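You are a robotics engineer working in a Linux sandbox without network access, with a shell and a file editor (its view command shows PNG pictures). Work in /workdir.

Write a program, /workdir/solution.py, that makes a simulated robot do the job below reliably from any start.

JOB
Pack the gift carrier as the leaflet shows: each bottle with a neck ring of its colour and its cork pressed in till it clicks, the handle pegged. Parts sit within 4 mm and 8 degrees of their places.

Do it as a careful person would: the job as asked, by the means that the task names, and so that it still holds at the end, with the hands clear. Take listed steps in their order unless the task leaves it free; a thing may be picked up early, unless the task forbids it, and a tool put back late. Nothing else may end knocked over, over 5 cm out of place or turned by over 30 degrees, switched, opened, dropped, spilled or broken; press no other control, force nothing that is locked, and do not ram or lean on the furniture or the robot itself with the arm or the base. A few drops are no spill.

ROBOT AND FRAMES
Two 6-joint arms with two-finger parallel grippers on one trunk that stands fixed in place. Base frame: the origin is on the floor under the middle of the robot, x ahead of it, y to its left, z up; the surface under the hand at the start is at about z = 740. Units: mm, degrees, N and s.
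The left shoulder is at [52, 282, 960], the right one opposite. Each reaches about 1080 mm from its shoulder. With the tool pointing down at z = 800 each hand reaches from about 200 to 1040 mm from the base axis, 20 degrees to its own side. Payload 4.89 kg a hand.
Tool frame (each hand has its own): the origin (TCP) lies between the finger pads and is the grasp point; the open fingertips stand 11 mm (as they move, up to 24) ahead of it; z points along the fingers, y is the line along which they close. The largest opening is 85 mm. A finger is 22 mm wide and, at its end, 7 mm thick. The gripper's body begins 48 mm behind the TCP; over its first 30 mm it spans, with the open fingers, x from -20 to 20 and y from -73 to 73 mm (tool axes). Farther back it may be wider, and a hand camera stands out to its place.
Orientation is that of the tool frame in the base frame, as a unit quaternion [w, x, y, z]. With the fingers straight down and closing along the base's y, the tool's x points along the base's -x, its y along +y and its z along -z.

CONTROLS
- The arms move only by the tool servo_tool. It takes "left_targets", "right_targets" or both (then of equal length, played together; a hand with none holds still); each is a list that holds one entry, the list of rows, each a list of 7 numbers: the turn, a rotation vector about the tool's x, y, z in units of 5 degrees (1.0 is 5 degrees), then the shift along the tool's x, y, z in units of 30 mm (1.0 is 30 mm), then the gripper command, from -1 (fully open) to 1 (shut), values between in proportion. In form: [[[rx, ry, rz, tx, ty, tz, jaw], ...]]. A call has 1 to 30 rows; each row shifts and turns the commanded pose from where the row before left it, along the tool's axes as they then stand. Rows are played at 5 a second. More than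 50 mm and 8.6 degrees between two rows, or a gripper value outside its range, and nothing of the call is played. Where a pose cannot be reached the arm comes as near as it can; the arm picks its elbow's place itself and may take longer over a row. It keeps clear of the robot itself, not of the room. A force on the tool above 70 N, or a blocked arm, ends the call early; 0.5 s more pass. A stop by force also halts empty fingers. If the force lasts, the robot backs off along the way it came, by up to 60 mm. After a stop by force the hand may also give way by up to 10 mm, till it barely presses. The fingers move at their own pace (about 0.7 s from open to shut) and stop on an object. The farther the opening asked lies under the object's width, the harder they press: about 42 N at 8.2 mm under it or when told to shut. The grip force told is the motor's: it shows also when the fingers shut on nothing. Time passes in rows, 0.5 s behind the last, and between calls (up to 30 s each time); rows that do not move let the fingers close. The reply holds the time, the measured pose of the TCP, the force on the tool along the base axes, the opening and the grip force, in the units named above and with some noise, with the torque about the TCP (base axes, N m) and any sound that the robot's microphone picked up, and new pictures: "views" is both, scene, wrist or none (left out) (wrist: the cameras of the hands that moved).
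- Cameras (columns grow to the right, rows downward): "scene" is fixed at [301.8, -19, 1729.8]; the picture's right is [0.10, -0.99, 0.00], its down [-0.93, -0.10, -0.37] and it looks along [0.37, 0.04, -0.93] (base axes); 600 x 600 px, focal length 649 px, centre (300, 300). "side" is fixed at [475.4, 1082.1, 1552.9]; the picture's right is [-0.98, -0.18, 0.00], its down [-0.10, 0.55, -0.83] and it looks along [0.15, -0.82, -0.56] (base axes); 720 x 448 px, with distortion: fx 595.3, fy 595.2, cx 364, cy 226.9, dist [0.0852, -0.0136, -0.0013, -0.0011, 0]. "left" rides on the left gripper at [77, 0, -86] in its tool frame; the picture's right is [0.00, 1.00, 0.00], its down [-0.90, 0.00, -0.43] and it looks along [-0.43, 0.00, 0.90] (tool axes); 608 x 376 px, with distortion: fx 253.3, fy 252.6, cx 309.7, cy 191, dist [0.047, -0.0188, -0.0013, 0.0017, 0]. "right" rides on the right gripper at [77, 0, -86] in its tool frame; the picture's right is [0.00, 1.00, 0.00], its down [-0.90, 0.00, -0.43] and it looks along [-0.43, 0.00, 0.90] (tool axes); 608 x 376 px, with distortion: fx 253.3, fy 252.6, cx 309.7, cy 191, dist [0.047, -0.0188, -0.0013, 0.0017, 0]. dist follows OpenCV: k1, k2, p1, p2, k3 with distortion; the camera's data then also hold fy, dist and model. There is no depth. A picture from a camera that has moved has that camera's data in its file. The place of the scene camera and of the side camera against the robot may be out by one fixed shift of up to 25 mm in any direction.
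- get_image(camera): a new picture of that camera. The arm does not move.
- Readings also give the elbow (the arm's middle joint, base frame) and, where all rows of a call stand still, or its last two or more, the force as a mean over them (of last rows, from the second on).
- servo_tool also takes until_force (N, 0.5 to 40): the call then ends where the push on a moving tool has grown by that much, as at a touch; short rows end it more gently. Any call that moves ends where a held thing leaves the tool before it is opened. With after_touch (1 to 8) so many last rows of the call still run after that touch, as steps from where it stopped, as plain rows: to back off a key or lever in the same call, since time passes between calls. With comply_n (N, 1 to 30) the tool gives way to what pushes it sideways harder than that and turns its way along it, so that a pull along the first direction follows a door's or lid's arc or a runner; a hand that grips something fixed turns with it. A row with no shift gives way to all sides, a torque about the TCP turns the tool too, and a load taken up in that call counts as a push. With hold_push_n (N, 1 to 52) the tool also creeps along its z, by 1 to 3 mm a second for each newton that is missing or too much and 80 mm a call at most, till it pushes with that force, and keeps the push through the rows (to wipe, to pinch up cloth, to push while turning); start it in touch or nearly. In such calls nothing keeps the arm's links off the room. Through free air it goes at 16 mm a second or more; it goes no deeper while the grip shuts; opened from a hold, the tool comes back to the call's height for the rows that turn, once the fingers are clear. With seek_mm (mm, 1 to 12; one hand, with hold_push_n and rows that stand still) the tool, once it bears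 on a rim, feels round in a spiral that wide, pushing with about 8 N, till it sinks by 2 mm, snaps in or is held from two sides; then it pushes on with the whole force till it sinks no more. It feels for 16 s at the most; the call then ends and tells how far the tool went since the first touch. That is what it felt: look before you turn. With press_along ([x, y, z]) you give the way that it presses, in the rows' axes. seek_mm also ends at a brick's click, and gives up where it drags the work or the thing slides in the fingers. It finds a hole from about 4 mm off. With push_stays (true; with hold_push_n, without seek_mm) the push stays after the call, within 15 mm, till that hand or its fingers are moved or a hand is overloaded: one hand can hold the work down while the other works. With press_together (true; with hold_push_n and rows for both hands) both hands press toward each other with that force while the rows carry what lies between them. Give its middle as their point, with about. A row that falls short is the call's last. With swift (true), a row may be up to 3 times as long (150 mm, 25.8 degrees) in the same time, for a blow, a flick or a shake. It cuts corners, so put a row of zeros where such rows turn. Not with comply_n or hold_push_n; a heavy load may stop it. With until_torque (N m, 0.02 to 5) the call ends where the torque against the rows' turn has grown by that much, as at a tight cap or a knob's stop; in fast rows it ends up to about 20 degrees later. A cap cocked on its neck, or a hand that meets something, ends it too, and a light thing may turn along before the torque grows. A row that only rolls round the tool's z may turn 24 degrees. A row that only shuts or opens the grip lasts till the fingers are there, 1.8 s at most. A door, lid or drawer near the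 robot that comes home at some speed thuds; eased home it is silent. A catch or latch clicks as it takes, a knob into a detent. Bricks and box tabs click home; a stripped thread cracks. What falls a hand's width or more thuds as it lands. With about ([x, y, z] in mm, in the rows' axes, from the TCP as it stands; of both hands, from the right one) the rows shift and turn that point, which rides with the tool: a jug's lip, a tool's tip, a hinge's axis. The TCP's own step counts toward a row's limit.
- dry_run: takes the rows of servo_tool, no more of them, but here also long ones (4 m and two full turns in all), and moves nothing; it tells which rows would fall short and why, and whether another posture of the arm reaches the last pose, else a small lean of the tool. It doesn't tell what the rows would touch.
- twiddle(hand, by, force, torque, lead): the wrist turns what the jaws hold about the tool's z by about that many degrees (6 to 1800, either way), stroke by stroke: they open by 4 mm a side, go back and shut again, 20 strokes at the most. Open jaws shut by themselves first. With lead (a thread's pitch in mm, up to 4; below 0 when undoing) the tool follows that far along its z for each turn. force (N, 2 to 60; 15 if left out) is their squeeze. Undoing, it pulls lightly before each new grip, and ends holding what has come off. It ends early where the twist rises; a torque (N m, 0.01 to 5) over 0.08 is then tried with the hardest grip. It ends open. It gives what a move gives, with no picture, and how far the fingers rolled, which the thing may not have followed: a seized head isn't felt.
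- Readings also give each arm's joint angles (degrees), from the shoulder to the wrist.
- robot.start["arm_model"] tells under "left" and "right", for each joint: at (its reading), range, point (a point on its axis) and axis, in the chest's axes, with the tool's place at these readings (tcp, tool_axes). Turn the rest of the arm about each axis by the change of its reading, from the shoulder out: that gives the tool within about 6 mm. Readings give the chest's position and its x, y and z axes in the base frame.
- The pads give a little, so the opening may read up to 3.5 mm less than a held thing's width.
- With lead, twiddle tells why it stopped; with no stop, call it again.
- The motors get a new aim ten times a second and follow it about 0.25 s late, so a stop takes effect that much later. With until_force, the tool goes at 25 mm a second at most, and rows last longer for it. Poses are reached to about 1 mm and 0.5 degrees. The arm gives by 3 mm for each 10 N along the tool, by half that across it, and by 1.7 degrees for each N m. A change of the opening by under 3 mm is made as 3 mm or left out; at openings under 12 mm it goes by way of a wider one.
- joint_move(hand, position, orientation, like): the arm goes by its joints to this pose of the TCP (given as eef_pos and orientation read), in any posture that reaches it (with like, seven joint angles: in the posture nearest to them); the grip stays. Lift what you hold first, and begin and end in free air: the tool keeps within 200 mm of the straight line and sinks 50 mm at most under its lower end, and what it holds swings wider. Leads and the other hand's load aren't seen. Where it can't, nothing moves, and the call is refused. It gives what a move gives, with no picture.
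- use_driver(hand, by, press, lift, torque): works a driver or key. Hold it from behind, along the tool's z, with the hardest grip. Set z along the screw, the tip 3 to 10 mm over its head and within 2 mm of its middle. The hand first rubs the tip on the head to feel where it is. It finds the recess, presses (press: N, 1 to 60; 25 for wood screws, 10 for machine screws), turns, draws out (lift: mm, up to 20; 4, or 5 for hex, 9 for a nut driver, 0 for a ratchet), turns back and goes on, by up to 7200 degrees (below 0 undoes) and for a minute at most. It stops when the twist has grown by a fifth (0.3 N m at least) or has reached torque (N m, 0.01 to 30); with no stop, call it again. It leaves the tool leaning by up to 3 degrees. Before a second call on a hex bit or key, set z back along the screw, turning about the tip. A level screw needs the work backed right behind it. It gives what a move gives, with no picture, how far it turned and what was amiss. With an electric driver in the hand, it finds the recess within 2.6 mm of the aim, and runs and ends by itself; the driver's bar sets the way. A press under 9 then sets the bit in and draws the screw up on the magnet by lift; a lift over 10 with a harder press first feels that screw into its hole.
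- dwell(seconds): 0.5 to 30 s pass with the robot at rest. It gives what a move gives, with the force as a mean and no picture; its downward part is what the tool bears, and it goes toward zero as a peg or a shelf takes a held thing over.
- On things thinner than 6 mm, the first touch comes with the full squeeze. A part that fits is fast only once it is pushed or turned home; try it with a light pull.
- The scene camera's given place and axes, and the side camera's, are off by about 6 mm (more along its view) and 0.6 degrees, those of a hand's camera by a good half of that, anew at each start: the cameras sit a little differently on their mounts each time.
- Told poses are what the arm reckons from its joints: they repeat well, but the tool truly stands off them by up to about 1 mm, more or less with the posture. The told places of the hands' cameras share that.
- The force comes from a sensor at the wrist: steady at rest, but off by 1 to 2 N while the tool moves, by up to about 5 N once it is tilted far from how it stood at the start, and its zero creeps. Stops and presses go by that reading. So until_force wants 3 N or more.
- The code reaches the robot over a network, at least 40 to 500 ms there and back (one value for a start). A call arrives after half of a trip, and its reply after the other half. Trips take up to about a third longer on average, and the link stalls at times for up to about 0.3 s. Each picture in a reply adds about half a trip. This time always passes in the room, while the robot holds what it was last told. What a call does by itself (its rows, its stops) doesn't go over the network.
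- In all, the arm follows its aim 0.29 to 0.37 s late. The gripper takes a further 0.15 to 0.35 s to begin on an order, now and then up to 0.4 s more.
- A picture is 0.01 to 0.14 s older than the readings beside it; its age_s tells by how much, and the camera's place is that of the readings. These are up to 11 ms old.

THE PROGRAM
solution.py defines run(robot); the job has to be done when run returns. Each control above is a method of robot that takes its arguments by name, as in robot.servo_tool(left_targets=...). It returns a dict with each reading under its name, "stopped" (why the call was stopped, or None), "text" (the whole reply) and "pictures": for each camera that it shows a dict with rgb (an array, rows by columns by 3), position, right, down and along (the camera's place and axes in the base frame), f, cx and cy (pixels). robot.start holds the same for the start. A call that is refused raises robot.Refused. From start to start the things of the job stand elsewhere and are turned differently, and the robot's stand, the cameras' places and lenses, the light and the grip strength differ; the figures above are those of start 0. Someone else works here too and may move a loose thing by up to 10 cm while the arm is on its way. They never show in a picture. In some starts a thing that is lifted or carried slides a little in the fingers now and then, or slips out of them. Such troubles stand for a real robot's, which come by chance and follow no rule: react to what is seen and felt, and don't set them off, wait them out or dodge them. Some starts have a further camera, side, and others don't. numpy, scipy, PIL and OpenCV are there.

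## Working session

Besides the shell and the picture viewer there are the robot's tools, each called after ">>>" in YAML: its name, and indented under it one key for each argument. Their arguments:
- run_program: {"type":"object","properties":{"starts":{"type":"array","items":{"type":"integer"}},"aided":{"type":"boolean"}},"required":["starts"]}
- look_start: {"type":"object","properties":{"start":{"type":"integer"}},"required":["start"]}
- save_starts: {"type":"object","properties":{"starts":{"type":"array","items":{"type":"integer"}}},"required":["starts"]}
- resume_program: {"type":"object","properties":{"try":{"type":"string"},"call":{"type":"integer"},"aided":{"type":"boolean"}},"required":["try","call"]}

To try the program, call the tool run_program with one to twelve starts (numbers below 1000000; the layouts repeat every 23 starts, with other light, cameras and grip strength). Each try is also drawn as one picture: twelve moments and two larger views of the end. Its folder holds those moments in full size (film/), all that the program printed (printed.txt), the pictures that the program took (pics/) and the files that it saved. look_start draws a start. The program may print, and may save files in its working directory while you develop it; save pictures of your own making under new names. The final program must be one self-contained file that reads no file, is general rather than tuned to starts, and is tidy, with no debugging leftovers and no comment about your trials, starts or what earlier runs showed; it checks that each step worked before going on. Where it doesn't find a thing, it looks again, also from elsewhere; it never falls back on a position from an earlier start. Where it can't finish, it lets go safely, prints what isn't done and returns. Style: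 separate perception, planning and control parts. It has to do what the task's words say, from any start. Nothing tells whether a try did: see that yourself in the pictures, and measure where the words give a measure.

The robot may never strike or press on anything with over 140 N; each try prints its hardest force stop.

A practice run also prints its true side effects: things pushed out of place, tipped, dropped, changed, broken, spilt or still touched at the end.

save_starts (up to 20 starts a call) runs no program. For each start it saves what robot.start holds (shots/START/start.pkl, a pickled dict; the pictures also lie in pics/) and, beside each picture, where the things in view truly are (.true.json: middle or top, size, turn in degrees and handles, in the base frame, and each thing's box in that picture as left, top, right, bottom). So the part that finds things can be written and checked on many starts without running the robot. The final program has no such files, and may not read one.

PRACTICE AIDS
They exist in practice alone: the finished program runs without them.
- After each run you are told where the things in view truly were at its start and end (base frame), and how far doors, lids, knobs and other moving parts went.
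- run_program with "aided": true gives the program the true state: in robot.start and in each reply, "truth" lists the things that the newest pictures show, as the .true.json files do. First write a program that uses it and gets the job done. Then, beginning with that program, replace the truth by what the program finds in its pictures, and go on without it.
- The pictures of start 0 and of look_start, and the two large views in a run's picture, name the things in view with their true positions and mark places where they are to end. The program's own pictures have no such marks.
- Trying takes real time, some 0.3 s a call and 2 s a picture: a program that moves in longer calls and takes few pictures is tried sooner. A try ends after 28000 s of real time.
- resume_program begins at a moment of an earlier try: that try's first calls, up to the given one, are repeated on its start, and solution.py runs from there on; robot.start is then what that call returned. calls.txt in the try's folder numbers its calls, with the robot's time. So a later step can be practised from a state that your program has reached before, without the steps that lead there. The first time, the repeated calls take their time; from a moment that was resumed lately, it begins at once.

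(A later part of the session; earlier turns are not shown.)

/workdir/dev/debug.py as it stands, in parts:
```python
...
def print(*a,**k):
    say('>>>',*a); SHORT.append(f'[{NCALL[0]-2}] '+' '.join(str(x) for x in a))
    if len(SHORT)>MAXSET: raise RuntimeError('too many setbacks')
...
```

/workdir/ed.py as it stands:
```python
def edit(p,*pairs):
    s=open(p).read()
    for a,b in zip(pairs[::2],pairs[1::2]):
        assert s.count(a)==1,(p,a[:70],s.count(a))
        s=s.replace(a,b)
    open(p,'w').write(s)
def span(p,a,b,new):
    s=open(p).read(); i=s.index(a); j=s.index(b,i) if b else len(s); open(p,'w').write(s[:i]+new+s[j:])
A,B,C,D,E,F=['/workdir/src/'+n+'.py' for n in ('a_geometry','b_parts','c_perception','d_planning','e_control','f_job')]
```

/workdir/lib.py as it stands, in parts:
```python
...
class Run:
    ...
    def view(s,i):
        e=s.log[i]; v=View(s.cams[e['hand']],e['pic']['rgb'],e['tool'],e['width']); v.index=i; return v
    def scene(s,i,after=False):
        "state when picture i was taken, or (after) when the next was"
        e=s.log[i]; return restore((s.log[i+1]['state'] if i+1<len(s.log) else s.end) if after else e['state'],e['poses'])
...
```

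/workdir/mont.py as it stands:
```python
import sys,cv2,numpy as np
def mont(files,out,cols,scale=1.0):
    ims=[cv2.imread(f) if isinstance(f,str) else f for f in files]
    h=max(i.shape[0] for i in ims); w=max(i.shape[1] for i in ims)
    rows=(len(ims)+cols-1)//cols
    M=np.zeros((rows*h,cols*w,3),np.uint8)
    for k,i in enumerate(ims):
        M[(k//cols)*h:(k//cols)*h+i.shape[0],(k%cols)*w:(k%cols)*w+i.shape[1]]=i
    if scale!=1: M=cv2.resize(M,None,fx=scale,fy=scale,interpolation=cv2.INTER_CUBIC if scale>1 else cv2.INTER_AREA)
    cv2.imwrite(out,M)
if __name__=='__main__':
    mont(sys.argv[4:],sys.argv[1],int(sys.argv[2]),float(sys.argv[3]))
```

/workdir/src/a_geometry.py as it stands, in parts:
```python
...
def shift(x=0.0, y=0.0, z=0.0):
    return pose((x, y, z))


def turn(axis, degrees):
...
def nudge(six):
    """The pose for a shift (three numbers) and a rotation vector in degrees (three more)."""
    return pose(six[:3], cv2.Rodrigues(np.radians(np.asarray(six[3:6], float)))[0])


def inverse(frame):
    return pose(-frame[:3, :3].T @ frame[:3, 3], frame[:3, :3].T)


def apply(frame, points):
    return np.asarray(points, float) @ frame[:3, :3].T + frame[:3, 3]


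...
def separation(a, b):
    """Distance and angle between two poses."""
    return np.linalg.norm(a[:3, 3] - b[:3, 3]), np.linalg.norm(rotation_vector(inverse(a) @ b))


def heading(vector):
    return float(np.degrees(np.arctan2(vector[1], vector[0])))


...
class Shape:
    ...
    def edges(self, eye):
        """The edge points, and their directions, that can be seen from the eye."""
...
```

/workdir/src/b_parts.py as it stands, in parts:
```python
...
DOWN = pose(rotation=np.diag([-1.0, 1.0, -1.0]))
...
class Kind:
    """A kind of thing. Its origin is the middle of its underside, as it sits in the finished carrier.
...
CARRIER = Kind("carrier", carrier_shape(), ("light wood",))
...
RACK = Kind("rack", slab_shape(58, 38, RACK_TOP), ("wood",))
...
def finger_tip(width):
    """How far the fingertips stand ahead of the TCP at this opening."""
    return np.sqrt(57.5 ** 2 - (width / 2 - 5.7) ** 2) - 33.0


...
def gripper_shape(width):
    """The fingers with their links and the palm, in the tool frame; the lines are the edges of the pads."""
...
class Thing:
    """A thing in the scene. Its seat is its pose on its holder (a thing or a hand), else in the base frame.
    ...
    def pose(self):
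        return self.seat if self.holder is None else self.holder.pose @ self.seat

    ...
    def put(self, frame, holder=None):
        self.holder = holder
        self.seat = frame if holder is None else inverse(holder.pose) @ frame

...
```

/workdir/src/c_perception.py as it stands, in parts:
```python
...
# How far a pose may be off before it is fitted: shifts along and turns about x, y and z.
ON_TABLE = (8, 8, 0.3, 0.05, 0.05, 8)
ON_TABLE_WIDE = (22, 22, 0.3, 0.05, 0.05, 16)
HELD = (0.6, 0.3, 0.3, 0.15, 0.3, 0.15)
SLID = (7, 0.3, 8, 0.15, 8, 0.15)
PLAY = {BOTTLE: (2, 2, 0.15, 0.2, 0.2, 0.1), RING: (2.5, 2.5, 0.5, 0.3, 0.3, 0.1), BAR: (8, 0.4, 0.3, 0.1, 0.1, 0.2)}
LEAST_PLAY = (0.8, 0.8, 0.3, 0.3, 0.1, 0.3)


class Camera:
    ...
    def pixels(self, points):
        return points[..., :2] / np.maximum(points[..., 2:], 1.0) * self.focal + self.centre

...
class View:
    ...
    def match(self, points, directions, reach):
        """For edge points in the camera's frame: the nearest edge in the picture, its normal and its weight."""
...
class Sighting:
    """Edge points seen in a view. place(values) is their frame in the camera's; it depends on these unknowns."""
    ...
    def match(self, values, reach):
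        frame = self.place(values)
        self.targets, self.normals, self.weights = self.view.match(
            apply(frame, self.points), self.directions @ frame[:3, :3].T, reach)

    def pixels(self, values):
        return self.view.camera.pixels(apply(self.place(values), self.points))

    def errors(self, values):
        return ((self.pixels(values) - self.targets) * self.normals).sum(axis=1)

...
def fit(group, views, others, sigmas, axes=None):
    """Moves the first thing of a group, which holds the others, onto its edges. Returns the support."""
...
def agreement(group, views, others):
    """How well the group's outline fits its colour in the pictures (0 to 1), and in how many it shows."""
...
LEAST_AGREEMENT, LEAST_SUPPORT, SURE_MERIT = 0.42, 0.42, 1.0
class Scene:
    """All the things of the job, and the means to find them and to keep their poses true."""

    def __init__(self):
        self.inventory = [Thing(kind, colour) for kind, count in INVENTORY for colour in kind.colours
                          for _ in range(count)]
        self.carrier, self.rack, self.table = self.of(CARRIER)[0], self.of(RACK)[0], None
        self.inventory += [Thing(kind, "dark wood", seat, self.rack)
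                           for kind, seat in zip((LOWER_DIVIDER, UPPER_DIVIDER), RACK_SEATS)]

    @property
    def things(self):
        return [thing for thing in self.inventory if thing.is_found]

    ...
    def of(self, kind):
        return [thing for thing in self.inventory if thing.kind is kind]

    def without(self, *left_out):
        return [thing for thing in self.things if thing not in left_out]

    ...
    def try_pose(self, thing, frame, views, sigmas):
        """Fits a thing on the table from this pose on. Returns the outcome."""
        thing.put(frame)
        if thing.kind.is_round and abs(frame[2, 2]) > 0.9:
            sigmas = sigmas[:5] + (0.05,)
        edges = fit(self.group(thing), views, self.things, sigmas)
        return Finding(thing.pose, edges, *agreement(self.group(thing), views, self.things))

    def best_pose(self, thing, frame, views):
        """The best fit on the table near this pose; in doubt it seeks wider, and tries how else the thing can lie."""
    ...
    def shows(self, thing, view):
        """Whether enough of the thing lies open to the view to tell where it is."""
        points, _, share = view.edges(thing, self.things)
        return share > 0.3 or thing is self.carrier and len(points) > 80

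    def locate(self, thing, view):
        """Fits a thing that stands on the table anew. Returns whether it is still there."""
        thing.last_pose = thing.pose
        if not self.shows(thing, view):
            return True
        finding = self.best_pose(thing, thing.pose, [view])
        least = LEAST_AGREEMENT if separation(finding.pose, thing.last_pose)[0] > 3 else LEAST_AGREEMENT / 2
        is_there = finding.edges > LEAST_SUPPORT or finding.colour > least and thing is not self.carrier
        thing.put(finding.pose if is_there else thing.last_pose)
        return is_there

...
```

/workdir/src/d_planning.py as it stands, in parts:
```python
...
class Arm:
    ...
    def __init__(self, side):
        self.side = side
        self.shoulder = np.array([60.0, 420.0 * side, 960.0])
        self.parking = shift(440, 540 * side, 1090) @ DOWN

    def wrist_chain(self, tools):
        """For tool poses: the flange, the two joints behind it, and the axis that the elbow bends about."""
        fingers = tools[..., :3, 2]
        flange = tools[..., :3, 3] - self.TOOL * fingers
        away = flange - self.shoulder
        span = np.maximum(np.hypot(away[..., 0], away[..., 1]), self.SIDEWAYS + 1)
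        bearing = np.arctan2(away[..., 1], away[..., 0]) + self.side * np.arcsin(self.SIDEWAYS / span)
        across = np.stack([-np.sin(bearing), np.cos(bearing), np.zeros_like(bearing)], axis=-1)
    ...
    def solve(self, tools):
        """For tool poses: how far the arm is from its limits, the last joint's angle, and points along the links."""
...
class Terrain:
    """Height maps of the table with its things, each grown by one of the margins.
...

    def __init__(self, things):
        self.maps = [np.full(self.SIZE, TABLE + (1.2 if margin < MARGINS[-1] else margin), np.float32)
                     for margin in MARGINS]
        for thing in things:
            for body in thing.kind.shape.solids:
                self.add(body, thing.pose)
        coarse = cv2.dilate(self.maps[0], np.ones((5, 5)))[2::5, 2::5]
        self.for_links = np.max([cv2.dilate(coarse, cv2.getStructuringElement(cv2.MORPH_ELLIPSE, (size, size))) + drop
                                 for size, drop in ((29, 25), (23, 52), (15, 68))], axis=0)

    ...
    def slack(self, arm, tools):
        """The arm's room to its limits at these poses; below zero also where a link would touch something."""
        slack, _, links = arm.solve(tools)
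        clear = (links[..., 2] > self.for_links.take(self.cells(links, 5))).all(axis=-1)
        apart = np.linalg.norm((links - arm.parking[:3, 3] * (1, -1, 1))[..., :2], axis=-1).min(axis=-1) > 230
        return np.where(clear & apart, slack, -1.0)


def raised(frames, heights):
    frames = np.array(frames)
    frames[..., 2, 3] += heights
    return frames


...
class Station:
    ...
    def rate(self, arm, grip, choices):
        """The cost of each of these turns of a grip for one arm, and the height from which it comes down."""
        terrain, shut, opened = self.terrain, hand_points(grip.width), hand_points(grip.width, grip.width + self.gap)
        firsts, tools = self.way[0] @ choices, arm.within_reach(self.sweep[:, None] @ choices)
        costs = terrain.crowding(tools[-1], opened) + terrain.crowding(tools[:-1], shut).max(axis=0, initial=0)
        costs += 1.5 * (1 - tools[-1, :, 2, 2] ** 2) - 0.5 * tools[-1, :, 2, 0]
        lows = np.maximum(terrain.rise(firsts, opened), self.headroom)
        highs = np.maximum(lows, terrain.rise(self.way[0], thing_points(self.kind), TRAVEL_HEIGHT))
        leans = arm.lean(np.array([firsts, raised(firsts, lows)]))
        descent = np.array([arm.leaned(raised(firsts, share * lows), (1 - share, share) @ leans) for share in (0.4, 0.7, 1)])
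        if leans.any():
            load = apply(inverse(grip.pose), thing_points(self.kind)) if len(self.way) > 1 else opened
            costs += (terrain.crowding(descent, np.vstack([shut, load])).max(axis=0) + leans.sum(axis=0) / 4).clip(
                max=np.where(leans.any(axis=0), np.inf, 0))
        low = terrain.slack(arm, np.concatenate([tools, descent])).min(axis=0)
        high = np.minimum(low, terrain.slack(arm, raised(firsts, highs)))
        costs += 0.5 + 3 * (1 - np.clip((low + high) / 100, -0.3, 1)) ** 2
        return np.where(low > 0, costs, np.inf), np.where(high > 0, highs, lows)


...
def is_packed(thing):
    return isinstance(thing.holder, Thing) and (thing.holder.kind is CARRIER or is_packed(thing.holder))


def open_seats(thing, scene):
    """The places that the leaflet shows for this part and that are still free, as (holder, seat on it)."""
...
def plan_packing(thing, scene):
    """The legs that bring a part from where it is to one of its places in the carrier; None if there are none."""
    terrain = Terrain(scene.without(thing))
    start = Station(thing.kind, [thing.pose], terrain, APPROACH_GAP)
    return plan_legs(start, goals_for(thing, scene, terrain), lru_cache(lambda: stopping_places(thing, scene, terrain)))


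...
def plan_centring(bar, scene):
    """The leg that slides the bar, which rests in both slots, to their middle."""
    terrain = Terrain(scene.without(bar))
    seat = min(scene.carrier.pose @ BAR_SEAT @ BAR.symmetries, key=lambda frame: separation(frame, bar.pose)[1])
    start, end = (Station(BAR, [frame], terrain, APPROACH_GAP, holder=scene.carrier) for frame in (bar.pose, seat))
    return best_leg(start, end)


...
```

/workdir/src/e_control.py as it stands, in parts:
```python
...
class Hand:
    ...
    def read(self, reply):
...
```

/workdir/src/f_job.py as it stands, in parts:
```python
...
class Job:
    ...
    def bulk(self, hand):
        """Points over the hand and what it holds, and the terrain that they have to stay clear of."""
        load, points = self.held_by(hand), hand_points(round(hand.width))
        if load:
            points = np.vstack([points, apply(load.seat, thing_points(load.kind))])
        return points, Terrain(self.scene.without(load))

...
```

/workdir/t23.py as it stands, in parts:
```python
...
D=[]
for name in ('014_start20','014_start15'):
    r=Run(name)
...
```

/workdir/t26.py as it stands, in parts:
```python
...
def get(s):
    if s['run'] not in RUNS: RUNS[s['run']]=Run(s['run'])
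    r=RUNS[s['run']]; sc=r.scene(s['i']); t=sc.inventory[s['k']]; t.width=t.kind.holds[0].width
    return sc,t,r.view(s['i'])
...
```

```bash
cd /workdir && export OMP_NUM_THREADS=1 && cat > t27.py <<'E'
from t26 import *
def cross_support(sc,t,v):
    pads=v.tool@shift(z=finger_tip(t.width)-6)
    seat=t.seat
    fit([t],[v],sc.things,HELD,pads)
    p,d,_=v.edges(t,sc.things); t.seat=seat
    m=np.abs(d@v.tool[:3,1])>0.9
    if not m.any(): return np.nan,0,[]
    s=Sighting(v,p[m],d[m],lambda values:inverse(v.pose),[])
    s.match(0,2.0); w=s.weights*np.exp(-(s.errors(0)/1.2)**2)
    o=np.argsort(s.pixels(0)[:,1])
    return w.mean(),m.sum(),w[o]
ch=np.random.default_rng(0)
for s in S:
    if s['u'] is None or not any(k in s['kind'] for k in ('divider','bar')): continue
    sc,t,v=get(s)
    if not sc.shows(t,v): continue
    a,n,w=cross_support(sc,t,v); seat=t.seat; out=[]
    pads=shift(z=finger_tip(t.width)-6)
    for z,r in ((3,0),(2,4),(2,-4),(8,5),(8,-5)):
        t.seat=pads@nudge([0,0,-z,0,r,0])@inverse(pads)@seat; out.append(cross_support(sc,t,v)[0])
    print(s['run'][:3],s['run'][9:],s['i'],s['kind'][:9],'%.1f'%np.linalg.norm(s['err']),'| %.2f'%a,''.join(str(min(9,int(x*10))) for x in w),np.array(out).round(1))
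E
python3 t27.py | cut -c1-130
```

```text
013 1 16 slot-up d 0.9 | 0.22 44000033 [0.4 0.1 0.  0.1 0. ]
013 1 17 slot-up d 0.4 | 0.34 330065 [0.2 0.  0.1 0.2 0. ]
013 1 22 slot-down 0.7 | 0.53 891137 [0.3 0.  0.  0.4 0. ]
013 1 23 slot-down 0.2 | 0.12 10002 [0.1 0.  0.  0.1 0. ]
013 15 16 slot-up d 0.9 | 0.37 6688000022 [0.4 0.  0.3 0.1 0. ]
013 15 17 slot-up d 1.8 | 0.33 99000022 [0.3 0.1 0.4 0.1 0.1]
013 15 22 slot-down 1.0 | 0.51 4465 [0.3 0.5 0.5 0.5 0.5]
013 15 23 slot-down 0.9 | 0.41 4434 [0.3 0.3 0.3 0.3 0.3]
013 15 88 handle ba 0.5 | 0.81 9999990099 [0.7 0.3 0.8 0.2 1. ]
013 15 89 handle ba 0.9 | 0.71 9999990108 [0.7 0.2 0.9 0.3 0.8]
013 18 16 slot-up d 0.8 | 0.38 9923000066 [0.2 0.1 0.2 0.1 0. ]
013 18 17 slot-up d 1.1 | 0.34 34000099 [0.1 0.  0.2 0.1 0. ]
013 18 22 slot-down 0.4 | 0.64 008899 [0.3 0.  0.3 0.3 0. ]
013 18 23 slot-down 0.4 | 0.44 009970 [0.6 0.  0.4 0.3 0. ]
013 20 16 slot-up d 1.0 | 0.21 7600000033 [0.3 0.1 0.  0.2 0. ]
013 20 22 slot-down 0.4 | 0.74 9909 [0.5 0.5 0.2 0.1 0.7]
013 20 23 slot-down 0.5 | 0.50 9900 [0.5 0.5 0.5 0.5 0.5]
014 1 16 slot-up d 0.7 | 0.19 7800000011 [0.2 0.  0.  0.2 0. ]
014 1 17 slot-up d 0.5 | 0.03 00000011 [0.1 0.1 0.  0.2 0. ]
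014 1 22 slot-down 0.2 | 0.66 992277 [0.4 0.  0.  0.6 0. ]
014 1 23 slot-down 0.6 | 0.24 11232 [0.1 0.  0.  0.1 0. ]
014 15 16 slot-up d 2.0 | 0.45 0022355599 [0.4 0.2 0.2 0.  0.3]
014 15 17 slot-up d 1.2 | 0.54 22354599 [0.3 0.2 0.3 0.  0.4]
014 15 22 slot-down 1.2 | 0.56 1199 [0.5 0.5 0.5 0.5 0.5]
014 15 23 slot-down 1.2 | 0.54 0099 [0.2 0.3 0.2 0.2 0.3]
014 15 95 handle ba 1.5 | 0.58 9999990020007688 [0.5 0.4 0.4 0.1 0.1]
014 15 96 handle ba 2.1 | 0.57 9999990000005599 [0.  0.  0.5 0.1 0.2]
014 15 97 handle ba 1.5 | 0.57 9999990000005599 [0.1 0.1 0.5 0.1 0.2]
014 15 98 handle ba 1.6 | 0.59 9999992000005699 [0.  0.1 0.5 0.  0.2]
014 15 102 handle ba 0.7 | 0.09 0110 [0.1 0.8 0.5 0.  0.1]
014 15 103 handle ba 1.3 | 0.13 0000000000009900 [0.1 0.4 0.2 0.4 0.1]
014 15 104 handle ba 1.9 | 0.98 9999999999999979 [0.8 0.4 0.7 0.4 0.9]
014 18 16 slot-up d 0.3 | 0.46 3378010099 [0.4 0.1 0.2 0.  0. ]
014 18 17 slot-up d 0.5 | 0.46 56110099 [0.1 0.  0.2 0.  0.1]
014 18 22 slot-down 0.6 | 0.44 221198 [0.  0.  0.1 0.1 0. ]
014 18 23 slot-down 0.5 | 0.42 992300 [0.2 0.1 0.2 0.3 0.1]
014 20 16 slot-up d 0.5 | 0.25 2200000088 [0.3 0.1 0.  0.1 0. ]
014 20 17 slot-up d 1.0 | 0.33 22110099 [0.1 0.  0.1 0.1 0. ]
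014 20 22 slot-down 0.5 | 0.56 9911 [0.6 0.5 0.1 0.6 0.1]
014 20 23 slot-down 0.7 | 0.55 9910 [0.5 0.5 0.1 0.5 0.5]
014 20 91 handle ba 0.6 | 0.46 11111144434499669999122222 [0.5 0.2 0.4 0.  0.2]
014 20 92 handle ba 0.5 | 0.53 12121153355399459897898122 [0.5 0.2 0.4 0.1 0.4]
014 20 93 handle ba 0.6 | 0.46 12211204455499657661 [0.4 0.2 0.5 0.  0.2]
014 20 94 handle ba 0.3 | 0.48 11111100130299369502999999 [0.4 0.1 0.1 0.2 0.2]
014 20 98 handle ba 0.8 | 0.80 9999990099 [0.6 0.8 0.6 0.2 0.6]
014 20 99 handle ba 1.0 | 0.80 9999990099 [0.7 0.8 0.5 0.2 0.4]
016 1 16 slot-up d 0.9 | 0.22 8800000022 [0.2 0.1 0.  0.2 0. ]
016 1 22 slot-down 0.5 | 0.79 994598 [0.4 0.  0.  0.6 0. ]
016 1 23 slot-down 1.0 | 0.25 01540 [0.  0.  0.1 0.  0.1]
016 1 112 handle ba 0.4 | 0.43 23233233333499289999100000 [0.6 0.1 0.6 0.1 0.3]
016 1 113 handle ba 0.6 | 0.42 22222232032399279999440000 [0.4 0.  0.5 0.1 0.2]
016 1 117 handle ba 1.0 | 0.72 99999999999999200020 [0.8 0.5 0.8 0.5 0.8]
016 1 118 handle ba 1.7 | 0.00 0000000000000000 [0. 0. 0. 0. 0.]
016 1 119 handle ba 1.9 | 0.86 8899999999999904 [0.8 0.5 0.7 0.4 0.8]
016 13 16 slot-up d 0.6 | 0.42 9943001 [0.2 0.1 0.1 0.2 0. ]
016 13 17 slot-up d 0.4 | 0.09 0022001 [0.1 0.  0.1 0.1 0. ]
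016 13 22 slot-down 1.5 | 0.57 9911 [0.6 0.  0.3 0.  0.1]
016 13 23 slot-down 1.4 | 0.59 9911 [0.5 0.  0.3 0.  0.1]
016 13 91 handle ba 0.8 | 0.56 22221299999999739999000000 [0.4 0.2 0.6 0.  0.5]
016 13 92 handle ba 0.7 | 0.57 21234499999999139999100110 [0.6 0.1 0.5 0.  0.5]
016 13 96 handle ba 0.3 | 0.59 99989922223434 [0.6 0.2 0.2 0.4 0. ]
016 13 97 handle ba 0.9 | 0.94 9997 [0.6 0.3 0.6 0.  0.2]
016 15 16 slot-up d 0.9 | 0.40 32992210 [0.5 0.2 0.2 0.  0.3]
016 15 22 slot-down 13.8 | 0.00 0000 [0.  0.  0.  0.1 0. ]
016 15 23 slot-down 13.3 | 0.07 2000 [0.  0.1 0.1 0.  0.1]
016 15 24 slot-down 16.3 | 0.00 0000 [0.  0.  0.  0.1 0.1]
016 15 25 slot-down 16.6 | 0.02 0000 [0.1 0.  0.1 0.  0. ]
016 15 26 slot-down 16.2 | 0.00 0000 [0. 0. 0. 0. 0.]
016 15 27 slot-down 19.0 | 0.03 0100 [0.1 0.  0.1 0.  0. ]
016 15 28 slot-down 19.5 | 0.00 0000 [0. 0. 0. 0. 0.]
016 15 29 slot-down 19.1 | 0.00 0000 [0.  0.1 0.  0.1 0. ]
016 15 30 slot-down 20.2 | 0.00 0000 [0. 0. 0. 0. 0.]
016 15 31 slot-down 19.3 | 0.05 0100 [0.1 0.1 0.1 0.1 0. ]
016 15 32 slot-down 19.4 | 0.00 0000 [0. 0. 0. 0. 0.]
016 15 33 slot-down 19.2 | 0.11 2100 [0.1 0.1 0.  0.1 0. ]
016 15 34 slot-down 20.0 | 0.00 0000 [0. 0. 0. 0. 0.]
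016 15 35 slot-down 19.6 | 0.06 1100 [0.1 0.1 0.1 0.1 0. ]
016 17 16 slot-up d 1.0 | 0.50 0012774599 [0.5 0.1 0.3 0.1 0.3]
016 17 17 slot-up d 0.8 | 0.67 999901 [0.5 0.2 0.5 0.1 0.5]
016 17 22 slot-down 0.7 | 0.43 3344 [0.6 0.4 0.5 0.  0.5]
016 17 23 slot-down 0.7 | 0.58 9911 [0.5 0.2 0.5 0.  0.5]
016 17 96 handle ba 0.9 | 0.60 99999900000024899999365564 [0.4 0.  0.5 0.2 0.2]
016 17 97 handle ba 1.1 | 0.56 99999910000024989999344223 [0.2 0.1 0.5 0.1 0.2]
016 17 101 handle ba 0.9 | 0.02 0000 [0.5 0.7 0.3 0.  0. ]
016 17 102 handle ba 0.7 | 0.68 4444349999997645 [0.5 0.6 0.3 0.4 0.3]
016 17 103 handle ba 0.3 | 0.70 4444449999997645 [0.6 0.6 0.4 0.5 0.8]
016 18 16 slot-up d 3.4 | 0.17 0023331100 [0.  0.3 0.  0.  0. ]
016 18 17 slot-up d 3.5 | 0.20 0033550100 [0.1 0.4 0.  0.  0. ]
016 18 18 slot-up d 4.3 | 0.33 0066990000 [0.1 0.3 0.1 0.  0.1]
016 18 19 slot-up d 4.3 | 0.37 0088990000 [0.1 0.1 0.2 0.  0. ]
016 18 20 slot-up d 4.3 | 0.20 0000990000 [0.1 0.  0.1 0.  0. ]
016 18 21 slot-up d 4.3 | 0.20 0000990000 [0.1 0.  0.1 0.  0. ]
016 18 22 slot-up d 5.2 | 0.20 0000990000 [0.1 0.  0.1 0.  0. ]
```

```bash
cd /workdir && cp -r src src_016 && python3 - <<'E'
from ed import *
edit(C,'''ON_TABLE = (8, 8, 0.3, 0.05, 0.05, 8)
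''','''AT_REST = (1.5, 1.5, 0.3, 0.05, 0.05, 1.5)
ON_TABLE = (8, 8, 0.3, 0.05, 0.05, 8)
''','''SLID = (7, 0.3, 8, 0.15, 8, 0.15)
''','''SLID = (7, 0.3, 8, 0.15, 8, 0.15)
HELD_FROM_ASIDE = (2, 0.3, 2, 0.15, 0.7, 0.15)
SLID_FROM_ASIDE = (12, 0.3, 20, 0.15, 18, 0.15)
''','''        finding = self.best_pose(thing, thing.pose, [view])
        least = LEAST_AGREEMENT if separation(finding.pose, thing.last_pose)[0] > 3 else LEAST_AGREEMENT / 2
''','''        unmoved = self.try_pose(thing, thing.last_pose, [view], AT_REST)
        finding, least = self.best_pose(thing, thing.last_pose, [view]), LEAST_AGREEMENT
        if finding.merit < unmoved.merit + 0.04:
            finding, least = unmoved, LEAST_AGREEMENT / 2
''')
s=open(C).read()
s+='''
    def fit_from_aside(self, thing, view):
        """The same in a view of the other hand, which shows the plane that a thing can slide in."""
        hand, seat, before = thing.holder, thing.seat, apply(thing.pose, thing.kind.shape.corners)
        others = self.things + [Thing(Kind("hand", gripper_shape(round(hand.width, 1)), ()), "black", hand.pose)]
        pads = hand.pose @ shift(z=finger_tip(thing.width) - 6)
        steady, _, slid = (fit([thing], [view], others, sigmas, pads)
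                           for sigmas in (HELD_FROM_ASIDE, SLID_FROM_ASIDE, HELD_FROM_ASIDE))
        way = np.linalg.norm(apply(thing.pose, thing.kind.shape.corners) - before, axis=1).max()
        if way > 3 and slid > max(steady - 0.03, 0.3):
            return True
        thing.seat = seat
        return False
'''
open(C,'w').write(s)
edit(C,'''        self.carrier, self.rack, self.table = self.of(CARRIER)[0], self.of(RACK)[0], None
''','''        self.carrier, self.rack, self.table, self.shunned = self.of(CARRIER)[0], self.of(RACK)[0], None, []
''','''    """All the things of the job, and the means to find them and to keep their poses true."""
''','''    """All the things of the job, and the means to find them and to keep their poses true.

    shunned holds arms and tool poses with which steps have failed.
    """
''')
edit(D,'''        self.parking = shift(440, 540 * side, 1090) @ DOWN
''','''        self.parking = shift(440, 540 * side, 1090) @ DOWN
        self.watching = shift(620, 130 * side, 1130) @ turn("z", -90 * side) @ DOWN @ turn("y", -45)

    def showing(self, tool):
        """The pose, tilted like this one, in which the hand shows its load to the other's camera."""
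        turns = [turn("z", yaw - heading(tool[:3, 1])) @ tool for yaw in (90, -90)]
        frames = np.array([pose((620, 60 * self.side, 1050), frame[:3, :3]) for frame in turns])
        return frames[np.argmax(self.solve(frames)[0])]
''','''    def __init__(self, things):
        self.maps''','''    def __init__(self, scene, left_out=None):
        self.shunned = scene.shunned
        self.maps''','''        for thing in things:
            for body in thing.kind.shape.solids:
                self.add''','''        for thing in scene.without(left_out):
            for body in thing.kind.shape.solids:
                self.add''','''        return np.where(clear & apart, slack, -1.0)
''','''        return np.where(clear & apart, slack, -1.0)

    def dislike(self, arm, tools):
        """A cost for tool poses that are like those with which this arm has failed before."""
        return sum(5 * (np.linalg.norm(tools[:, :2, 3] - tool[:2, 3], axis=1) < 50)
                   * np.exp(-((tools[:, :3, :3] - tool[:3, :3]) ** 2).sum(axis=(1, 2)))
                   for other, tool in self.shunned if other is arm)
''','''        costs += 1.5 * (1 - tools[-1, :, 2, 2] ** 2) - 0.5 * tools[-1, :, 2, 0]
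''','''        costs += 1.5 * (1 - tools[-1, :, 2, 2] ** 2) - 0.5 * tools[-1, :, 2, 0] + terrain.dislike(arm, firsts)
''')
s=open(D).read()
s=s.replace('Terrain(scene.without(thing))','Terrain(scene, thing)').replace('Terrain(scene.without(bar))','Terrain(scene, bar)')
open(D,'w').write(s)
edit(F,'Terrain(self.scene.without(load))','Terrain(self.scene, load)')
E
grep -n "Terrain(" src/*.py t12.py; cat t12.py; for f in runs/016_start1 runs/016_start13 runs/016_start17; do grep -c . $f/log.txt; grep -E "^TAKE|LEAVE|reached|HIT|PRESS|CENTRE|centred|BLOCKED" $f/log.txt | cut -c1-100 | awk '{ if ($1=="feel") printf "H"; else if ($1=="TAKE") printf "\n%s %s: ", $2,$3; else if ($1=="reached") printf " %s%s%s%s ", $2,$3,$4,$5; else if ($1!="LEAVE") printf " %s ",$1}' | tr '\n' '|'; echo; done
```

```text
src/d_planning.py:503:    terrain = Terrain(scene, thing)
src/d_planning.py:510:    terrain, hand, legs = Terrain(scene, thing), thing.holder.name, []
src/d_planning.py:522:    terrain = Terrain(scene, bar)
src/d_planning.py:530:    station = Station(thing.kind, [thing.pose], Terrain(scene, thing), 0.0)
src/f_job.py:44:        return points, Terrain(self.scene, load)
t12.py:17:                    if not plan_route(ARMS[last],at[last],ARMS[last].parking,hand_points(40),Terrain(sc.things)): d+=' NOPARK'
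t12.py:19:                a=raised(P@l.take,l.lift); r1=plan_route(arm,at[l.hand],a,hand_points(w+APPROACH_GAP),Terrain(sc.things))
from lib import *
import t8
from multiprocessing import Pool
cv2.setNumThreads(1)
def tl(T): return '%+.0f/%.0f'%(np.degrees(np.arcsin(T[2,0])),heading(-T[:3,0]))
def run(s):
    sc=t8.load(s); out=[f'== {s}']; at={n:a.parking for n,a in ARMS.items()}; last=None
    for kind in PACKING_ORDER:
        for t in sc.of(kind):
            t0=time.time(); legs=plan_packing(t,sc); dt=time.time()-t0
            if not legs:
                out.append(f'   {t} at {t.pose[:3,3].round()} yaw {heading(t.pose[:3,0]):.0f} NO PLAN {dt:.0f}s'); h,seat=open_seats(t,sc)[0]; t.put(h.pose@seat,h); continue
            d=''; P=t.pose
            for l in legs:
                arm=ARMS[l.hand]; t0=time.time(); w=l.width
                if last and last!=l.hand:
                    if not plan_route(ARMS[last],at[last],ARMS[last].parking,hand_points(40),Terrain(sc.things)): d+=' NOPARK'
                    at[last]=ARMS[last].parking
                a=raised(P@l.take,l.lift); r1=plan_route(arm,at[l.hand],a,hand_points(w+APPROACH_GAP),Terrain(sc.things))
                b=raised(l.end.way[0]@l.leave,l.hover); r2=plan_route(arm,P@l.take,b,np.vstack([hand_points(w),apply(inverse(l.leave),thing_points(kind))]),l.end.terrain)
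                at[l.hand]=l.end.pose@l.leave; last=l.hand
                d+=f' | {l.hand[0]} c{l.cost:.1f} {tl(P@l.take)}>{tl(at[l.hand])} tip{apply(l.take,[0,0,finger_tip(w)]).round()} r{len(r1 or [])},{len(r2 or [])} {time.time()-t0:.1f}s'+(' NOROUTE' if not(r1 and r2) else ''); P=l.end.for_taking.pose
            if V or len(legs)>1 or 'NO' in d or legs[0].cost>6 or dt>15: out.append(f'   {t} {t.pose[:2,3].round()} {dt:.1f}s'+d)
            t.put(legs[-1].end.for_taking.pose@(shift(-(inverse(sc.carrier.pose)@legs[-1].end.pose)[0,3]) if kind is BAR else np.eye(4)),legs[-1].end.holder)
    return '\n'.join(out)
V='-v' in sys.argv
if __name__=='__main__':
    with Pool(2) as p:
        for o in p.imap(run,[int(a) for a in sys.argv[1:] if a!='-v'] or range(23)): print(o,flush=True)
376
|slot-up divider: H [0.30.3-0.1 |slot-down divider: H [-1.1-0.30.40.1 |red bottle:  [-1.3-0.10.0.1 |red bottle: |red bottle: |red bottle: |red bottle: |red bottle: H [-1.8-0.40.1-0.1 |yellow bottle:  [-0.80.2-0.0.1 |yellow bottle: H [0.90.30.3 |red ring: |red ring: H [0.20.60.7 |red ring: H [-0.4-0.10.6-0.2 |yellow ring: H [1.1-0.20.5 |yellow ring: H [-0.30.41.0.1 |cork [: H [0.40.51.5  PRESS H|cork [695.4: H [0.40.11.60.2  PRESS HH|cork [654.1: H [-0.1-0.21.8-0.1  PRESS HH|cork [966.8: H [-0.1-0.22.6-0.1  PRESS H|handle bar:  [-1.0.2-0.2-0.  CENTRE  centred |peg [631.9: H [-0.1-0.20.2-0.1 |peg [941.5:  [0.20.10.70.2 
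351
|slot-up divider: H [-0.1-0.3-0.1-0.1 |slot-down divider: H [0.5-0.4-0.4 |red bottle: H [1.2-0.90.3 |red bottle: H [-1.9-0.20.10.1 |yellow bottle: H [1.8-0.30.6 |yellow bottle: H [-1.30.60.70.1 |red ring: H [-0.1-0.50.8-0.2 |red ring: H [0.9-0.20.8 |yellow ring: H [0.50.30.7 |yellow ring: H [-0.1-0.31.20. |cork [729.8: H [-0.20.12.-0.  PRESS H|cork [: H [0.20.12.6  PRESS H|cork [992.5: H [0.1-0.42.  PRESS H|cork [868.: H [0.3-0.12.3  PRESS H|handle bar:  [0.10.50.4  CENTRE  centred |peg [851.9: H [0.3-0.10.4 |peg [570.8:  [-0.50.8-0.0. 
368
|slot-up divider: H [0.-0.4-0.1 |slot-down divider: H [1.30.80.10.1 |red bottle: H [1.2-0.70.1 |red bottle: H [2.30.8-0.1 |yellow bottle: H [0.5-0.20.4 |yellow bottle:  [-0.1-0.4-0.10. |red ring: H [0.10.10.2 |red ring: H [-0.30.40.30.1 |yellow ring: H [0.10.50.7 |yellow ring: H [0.70.10.5 |cork [832.9: H [0.-0.32.  PRESS HH|cork [513.7: H [0.10.51.8  PRESS HH|cork [548.2: H [0.70.42.4  PRESS H|cork [571.2:  [0.9-0.1-0.2 |cork [: H [-0.2-0.2.60.1  PRESS H|handle bar:  [-0.-0.51.6-0.2  CENTRE  centred |peg [830.5: H [-0.-0.2-0.30. |peg [: H [0.-0.10.8 
```

```bash
cd /workdir && export OMP_NUM_THREADS=1 && sed -i 's/Terrain(sc.things)/Terrain(sc)/g' t12.py && cat > t28.py <<'E'
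from lib import *
import collections
res=collections.defaultdict(list)
for name in ['016_start1','016_start13','016_start17','014_start20','014_start15','014_start1']:
    r=Run(name); prev=None
    for i,e in enumerate(r.log):
        sc=r.scene(i)
        packed={k for k,t in enumerate(sc.inventory) if is_packed(t)}
        if prev is not None:
            for k in packed-prev:
                t=sc.inventory[k]; v=r.view(i)
                def m(t):
                    sh=v.edges(t,sc.things)[2]
                    ed=fit([t],[v],sc.things,PLAY.get(t.kind,LEAST_PLAY),t.pose@pose(t.kind.shape.middle))
                    c,seen=agreement([t],[v],sc.things)
                    return '%.1f e%.2f c%.2f/%.1f'%(sh,ed,c,seen)
                a=m(t); b=''
                for u in sc.of(t.kind):
                    if not is_packed(u) and u.is_found and open_seats(u,sc):
                        h,seat=open_seats(u,sc)[0]; u.put(h.pose@seat,h); b=m(u); break
                res[t.kind.name].append(a+'   | '+b)
        prev=packed
for k,v in res.items():
    print(k)
    for j in range(0,len(v),2): print('   ','  ###  '.join(x.ljust(46) for x in v[j:j+2]))
E
python3 t28.py
```

```text
slot-up divider
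    0.0 e0.01 c0.00/0.0   |                         ###  0.0 e0.00 c0.00/0.0   |                       
    0.1 e0.11 c0.00/0.0   |                         ###  0.1 e0.06 c0.00/0.0   |                       
    0.1 e0.43 c0.00/0.0   |                         ###  0.0 e0.18 c0.00/0.0   |                       
slot-down divider
    0.7 e0.63 c0.00/0.0   |                         ###  0.9 e0.64 c0.00/0.0   |                       
    0.8 e0.43 c0.00/0.0   |                         ###  0.9 e0.45 c0.00/0.0   |                       
    0.8 e0.58 c0.00/0.0   |                         ###  0.7 e0.61 c0.00/0.0   |                       
bottle
    0.9 e0.36 c0.00/0.0   | 0.5 e0.03 c0.00/0.0     ###  0.5 e0.43 c0.00/0.0   | 0.6 e0.04 c0.00/0.0   
    0.9 e0.29 c0.00/0.0   | 0.4 e0.06 c0.00/0.0     ###  1.0 e0.34 c0.00/0.0   |                       
    1.0 e0.44 c0.00/0.0   | 0.2 e0.07 c0.00/0.0     ###  1.0 e0.61 c0.00/0.0   | 1.0 e0.07 c0.00/0.0   
    1.0 e0.36 c0.00/0.0   | 0.3 e0.26 c0.00/0.0     ###  1.0 e0.51 c0.00/0.0   |                       
    0.9 e0.62 c0.00/0.0   | 0.2 e0.17 c0.00/0.0     ###  0.9 e0.61 c0.00/0.0   | 0.7 e0.08 c0.00/0.0   
    0.9 e0.57 c0.00/0.0   | 0.2 e0.09 c0.00/0.0     ###  0.9 e0.55 c0.00/0.0   |                       
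    1.0 e0.57 c0.00/0.0   | 0.1 e0.15 c0.00/0.0     ###  1.0 e0.54 c0.00/0.0   | 1.0 e0.11 c0.00/0.0   
    0.8 e0.38 c0.00/0.0   | 0.3 e0.11 c0.00/0.0     ###  0.9 e0.46 c0.00/0.0   |                       
    0.9 e0.65 c0.00/0.0   | 0.4 e0.15 c0.00/0.0     ###  1.0 e0.67 c0.00/0.0   | 1.0 e0.09 c0.00/0.0   
    0.9 e0.48 c0.00/0.0   | 0.2 e0.06 c0.00/0.0     ###  1.0 e0.51 c0.00/0.0   |                       
    0.9 e0.38 c0.00/0.0   | 0.5 e0.06 c0.00/0.0   
ring
    1.0 e0.46 c0.00/0.0   | 1.0 e0.17 c0.00/0.3     ###  1.0 e0.51 c0.00/0.0   | 0.1 e0.40 c0.00/0.0   
    0.1 e0.45 c0.00/0.0   | 1.0 e0.15 c0.00/0.0     ###  0.7 e0.50 c0.00/0.0   |                       
    1.0 e0.48 c0.00/0.0   | 1.0 e0.22 c0.00/0.4     ###  1.0 e0.53 c0.00/0.0   | 0.9 e0.29 c0.00/0.0   
    0.9 e0.47 c0.00/0.0   | 0.4 e0.43 c0.00/0.0     ###  1.0 e0.49 c0.00/0.0   |                       
    0.5 e0.53 c0.00/0.0   | 0.5 e0.25 c0.00/0.0     ###  1.0 e0.50 c0.00/0.0   | 0.7 e0.38 c0.00/0.0   
    0.2 e0.73 c0.00/0.0   | 0.9 e0.28 c0.00/0.0     ###  1.0 e0.60 c0.00/0.0   |                       
    1.0 e0.52 c0.00/0.0   | 1.0 e0.32 c0.02/0.4     ###  1.0 e0.56 c0.00/0.0   | 0.0 e0.00 c0.00/0.0   
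    0.9 e0.54 c0.00/0.0   | 0.0 e0.00 c0.00/0.0     ###  1.0 e0.55 c0.00/0.0   |                       
    1.0 e0.58 c0.00/0.0   | 0.9 e0.18 c0.00/0.0     ###  0.5 e0.51 c0.00/0.0   | 0.4 e0.33 c0.00/0.0   
    0.0 e0.00 c0.00/0.0   | 1.0 e0.19 c0.00/0.0     ###  0.9 e0.57 c0.00/0.0   |                       
cork
    0.7 e0.46 c0.00/0.0   | 0.5 e0.06 c0.01/0.2     ###  1.0 e0.56 c0.00/0.0   | 1.0 e0.13 c0.01/0.4   
    0.8 e0.52 c0.00/0.0   | 0.8 e0.06 c0.02/0.4     ###  1.0 e0.56 c0.00/0.0   |                       
    1.0 e0.45 c0.00/0.0   | 1.0 e0.08 c0.00/0.4     ###  1.0 e0.67 c0.00/0.0   | 1.0 e0.27 c0.00/0.0   
    1.0 e0.57 c0.00/0.0   | 0.0 e0.00 c0.00/0.0     ###  1.0 e0.60 c0.00/0.0   |                       
    0.9 e0.42 c0.00/0.0   | 0.7 e0.07 c0.00/0.0     ###  0.9 e0.54 c0.00/0.0   | 0.8 e0.21 c0.00/0.0   
    1.0 e0.63 c0.00/0.0   | 0.8 e0.27 c0.00/0.0     ###  1.0 e0.31 c0.00/0.0   |                       
    1.0 e0.59 c0.00/0.0   | 1.0 e0.30 c0.00/0.0     ###  0.8 e0.67 c0.00/0.0   | 0.9 e0.27 c0.00/0.0   
    0.8 e0.60 c0.93/0.2   | 1.0 e0.12 c0.00/0.3     ###  1.0 e0.49 c0.00/0.0   |                       
    0.8 e0.65 c0.00/0.0   | 0.8 e0.12 c0.00/0.0     ###  1.0 e0.56 c0.00/0.0   | 0.0 e0.00 c0.00/0.0   
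    1.0 e0.55 c0.00/0.0   | 0.3 e0.19 c0.00/0.0     ###  1.0 e0.60 c0.00/0.0   |                       
handle bar
    0.8 e0.65 c0.00/0.0   |                         ###  0.8 e0.55 c0.00/0.0   |                       
    0.8 e0.52 c0.00/0.0   |                         ###  0.7 e0.45 c0.00/0.0   |                       
    0.8 e0.66 c0.00/0.0   |                         ###  0.8 e0.72 c0.00/0.0   |                       
    0.8 e0.54 c0.00/0.0   |                         ###  0.8 e0.60 c0.81/0.2   |                       
    0.8 e0.67 c0.00/0.0   |                         ###  0.8 e0.63 c0.00/0.0   |                       
peg
    0.7 e0.48 c0.00/0.0   | 0.0 e0.00 c0.00/0.0     ###  1.0 e0.49 c0.00/0.0   |                       
    0.7 e0.60 c0.00/0.0   | 0.1 e0.10 c0.00/0.0     ###  0.3 e0.70 c0.00/0.0   |                       
    0.8 e0.64 c0.00/0.0   | 0.0 e0.00 c0.00/0.0     ###  0.5 e0.44 c0.00/0.0   |                       
    0.8 e0.64 c0.00/0.0   | 0.0 e0.00 c0.00/0.0     ###  0.7 e0.47 c0.00/0.0   |                       
```

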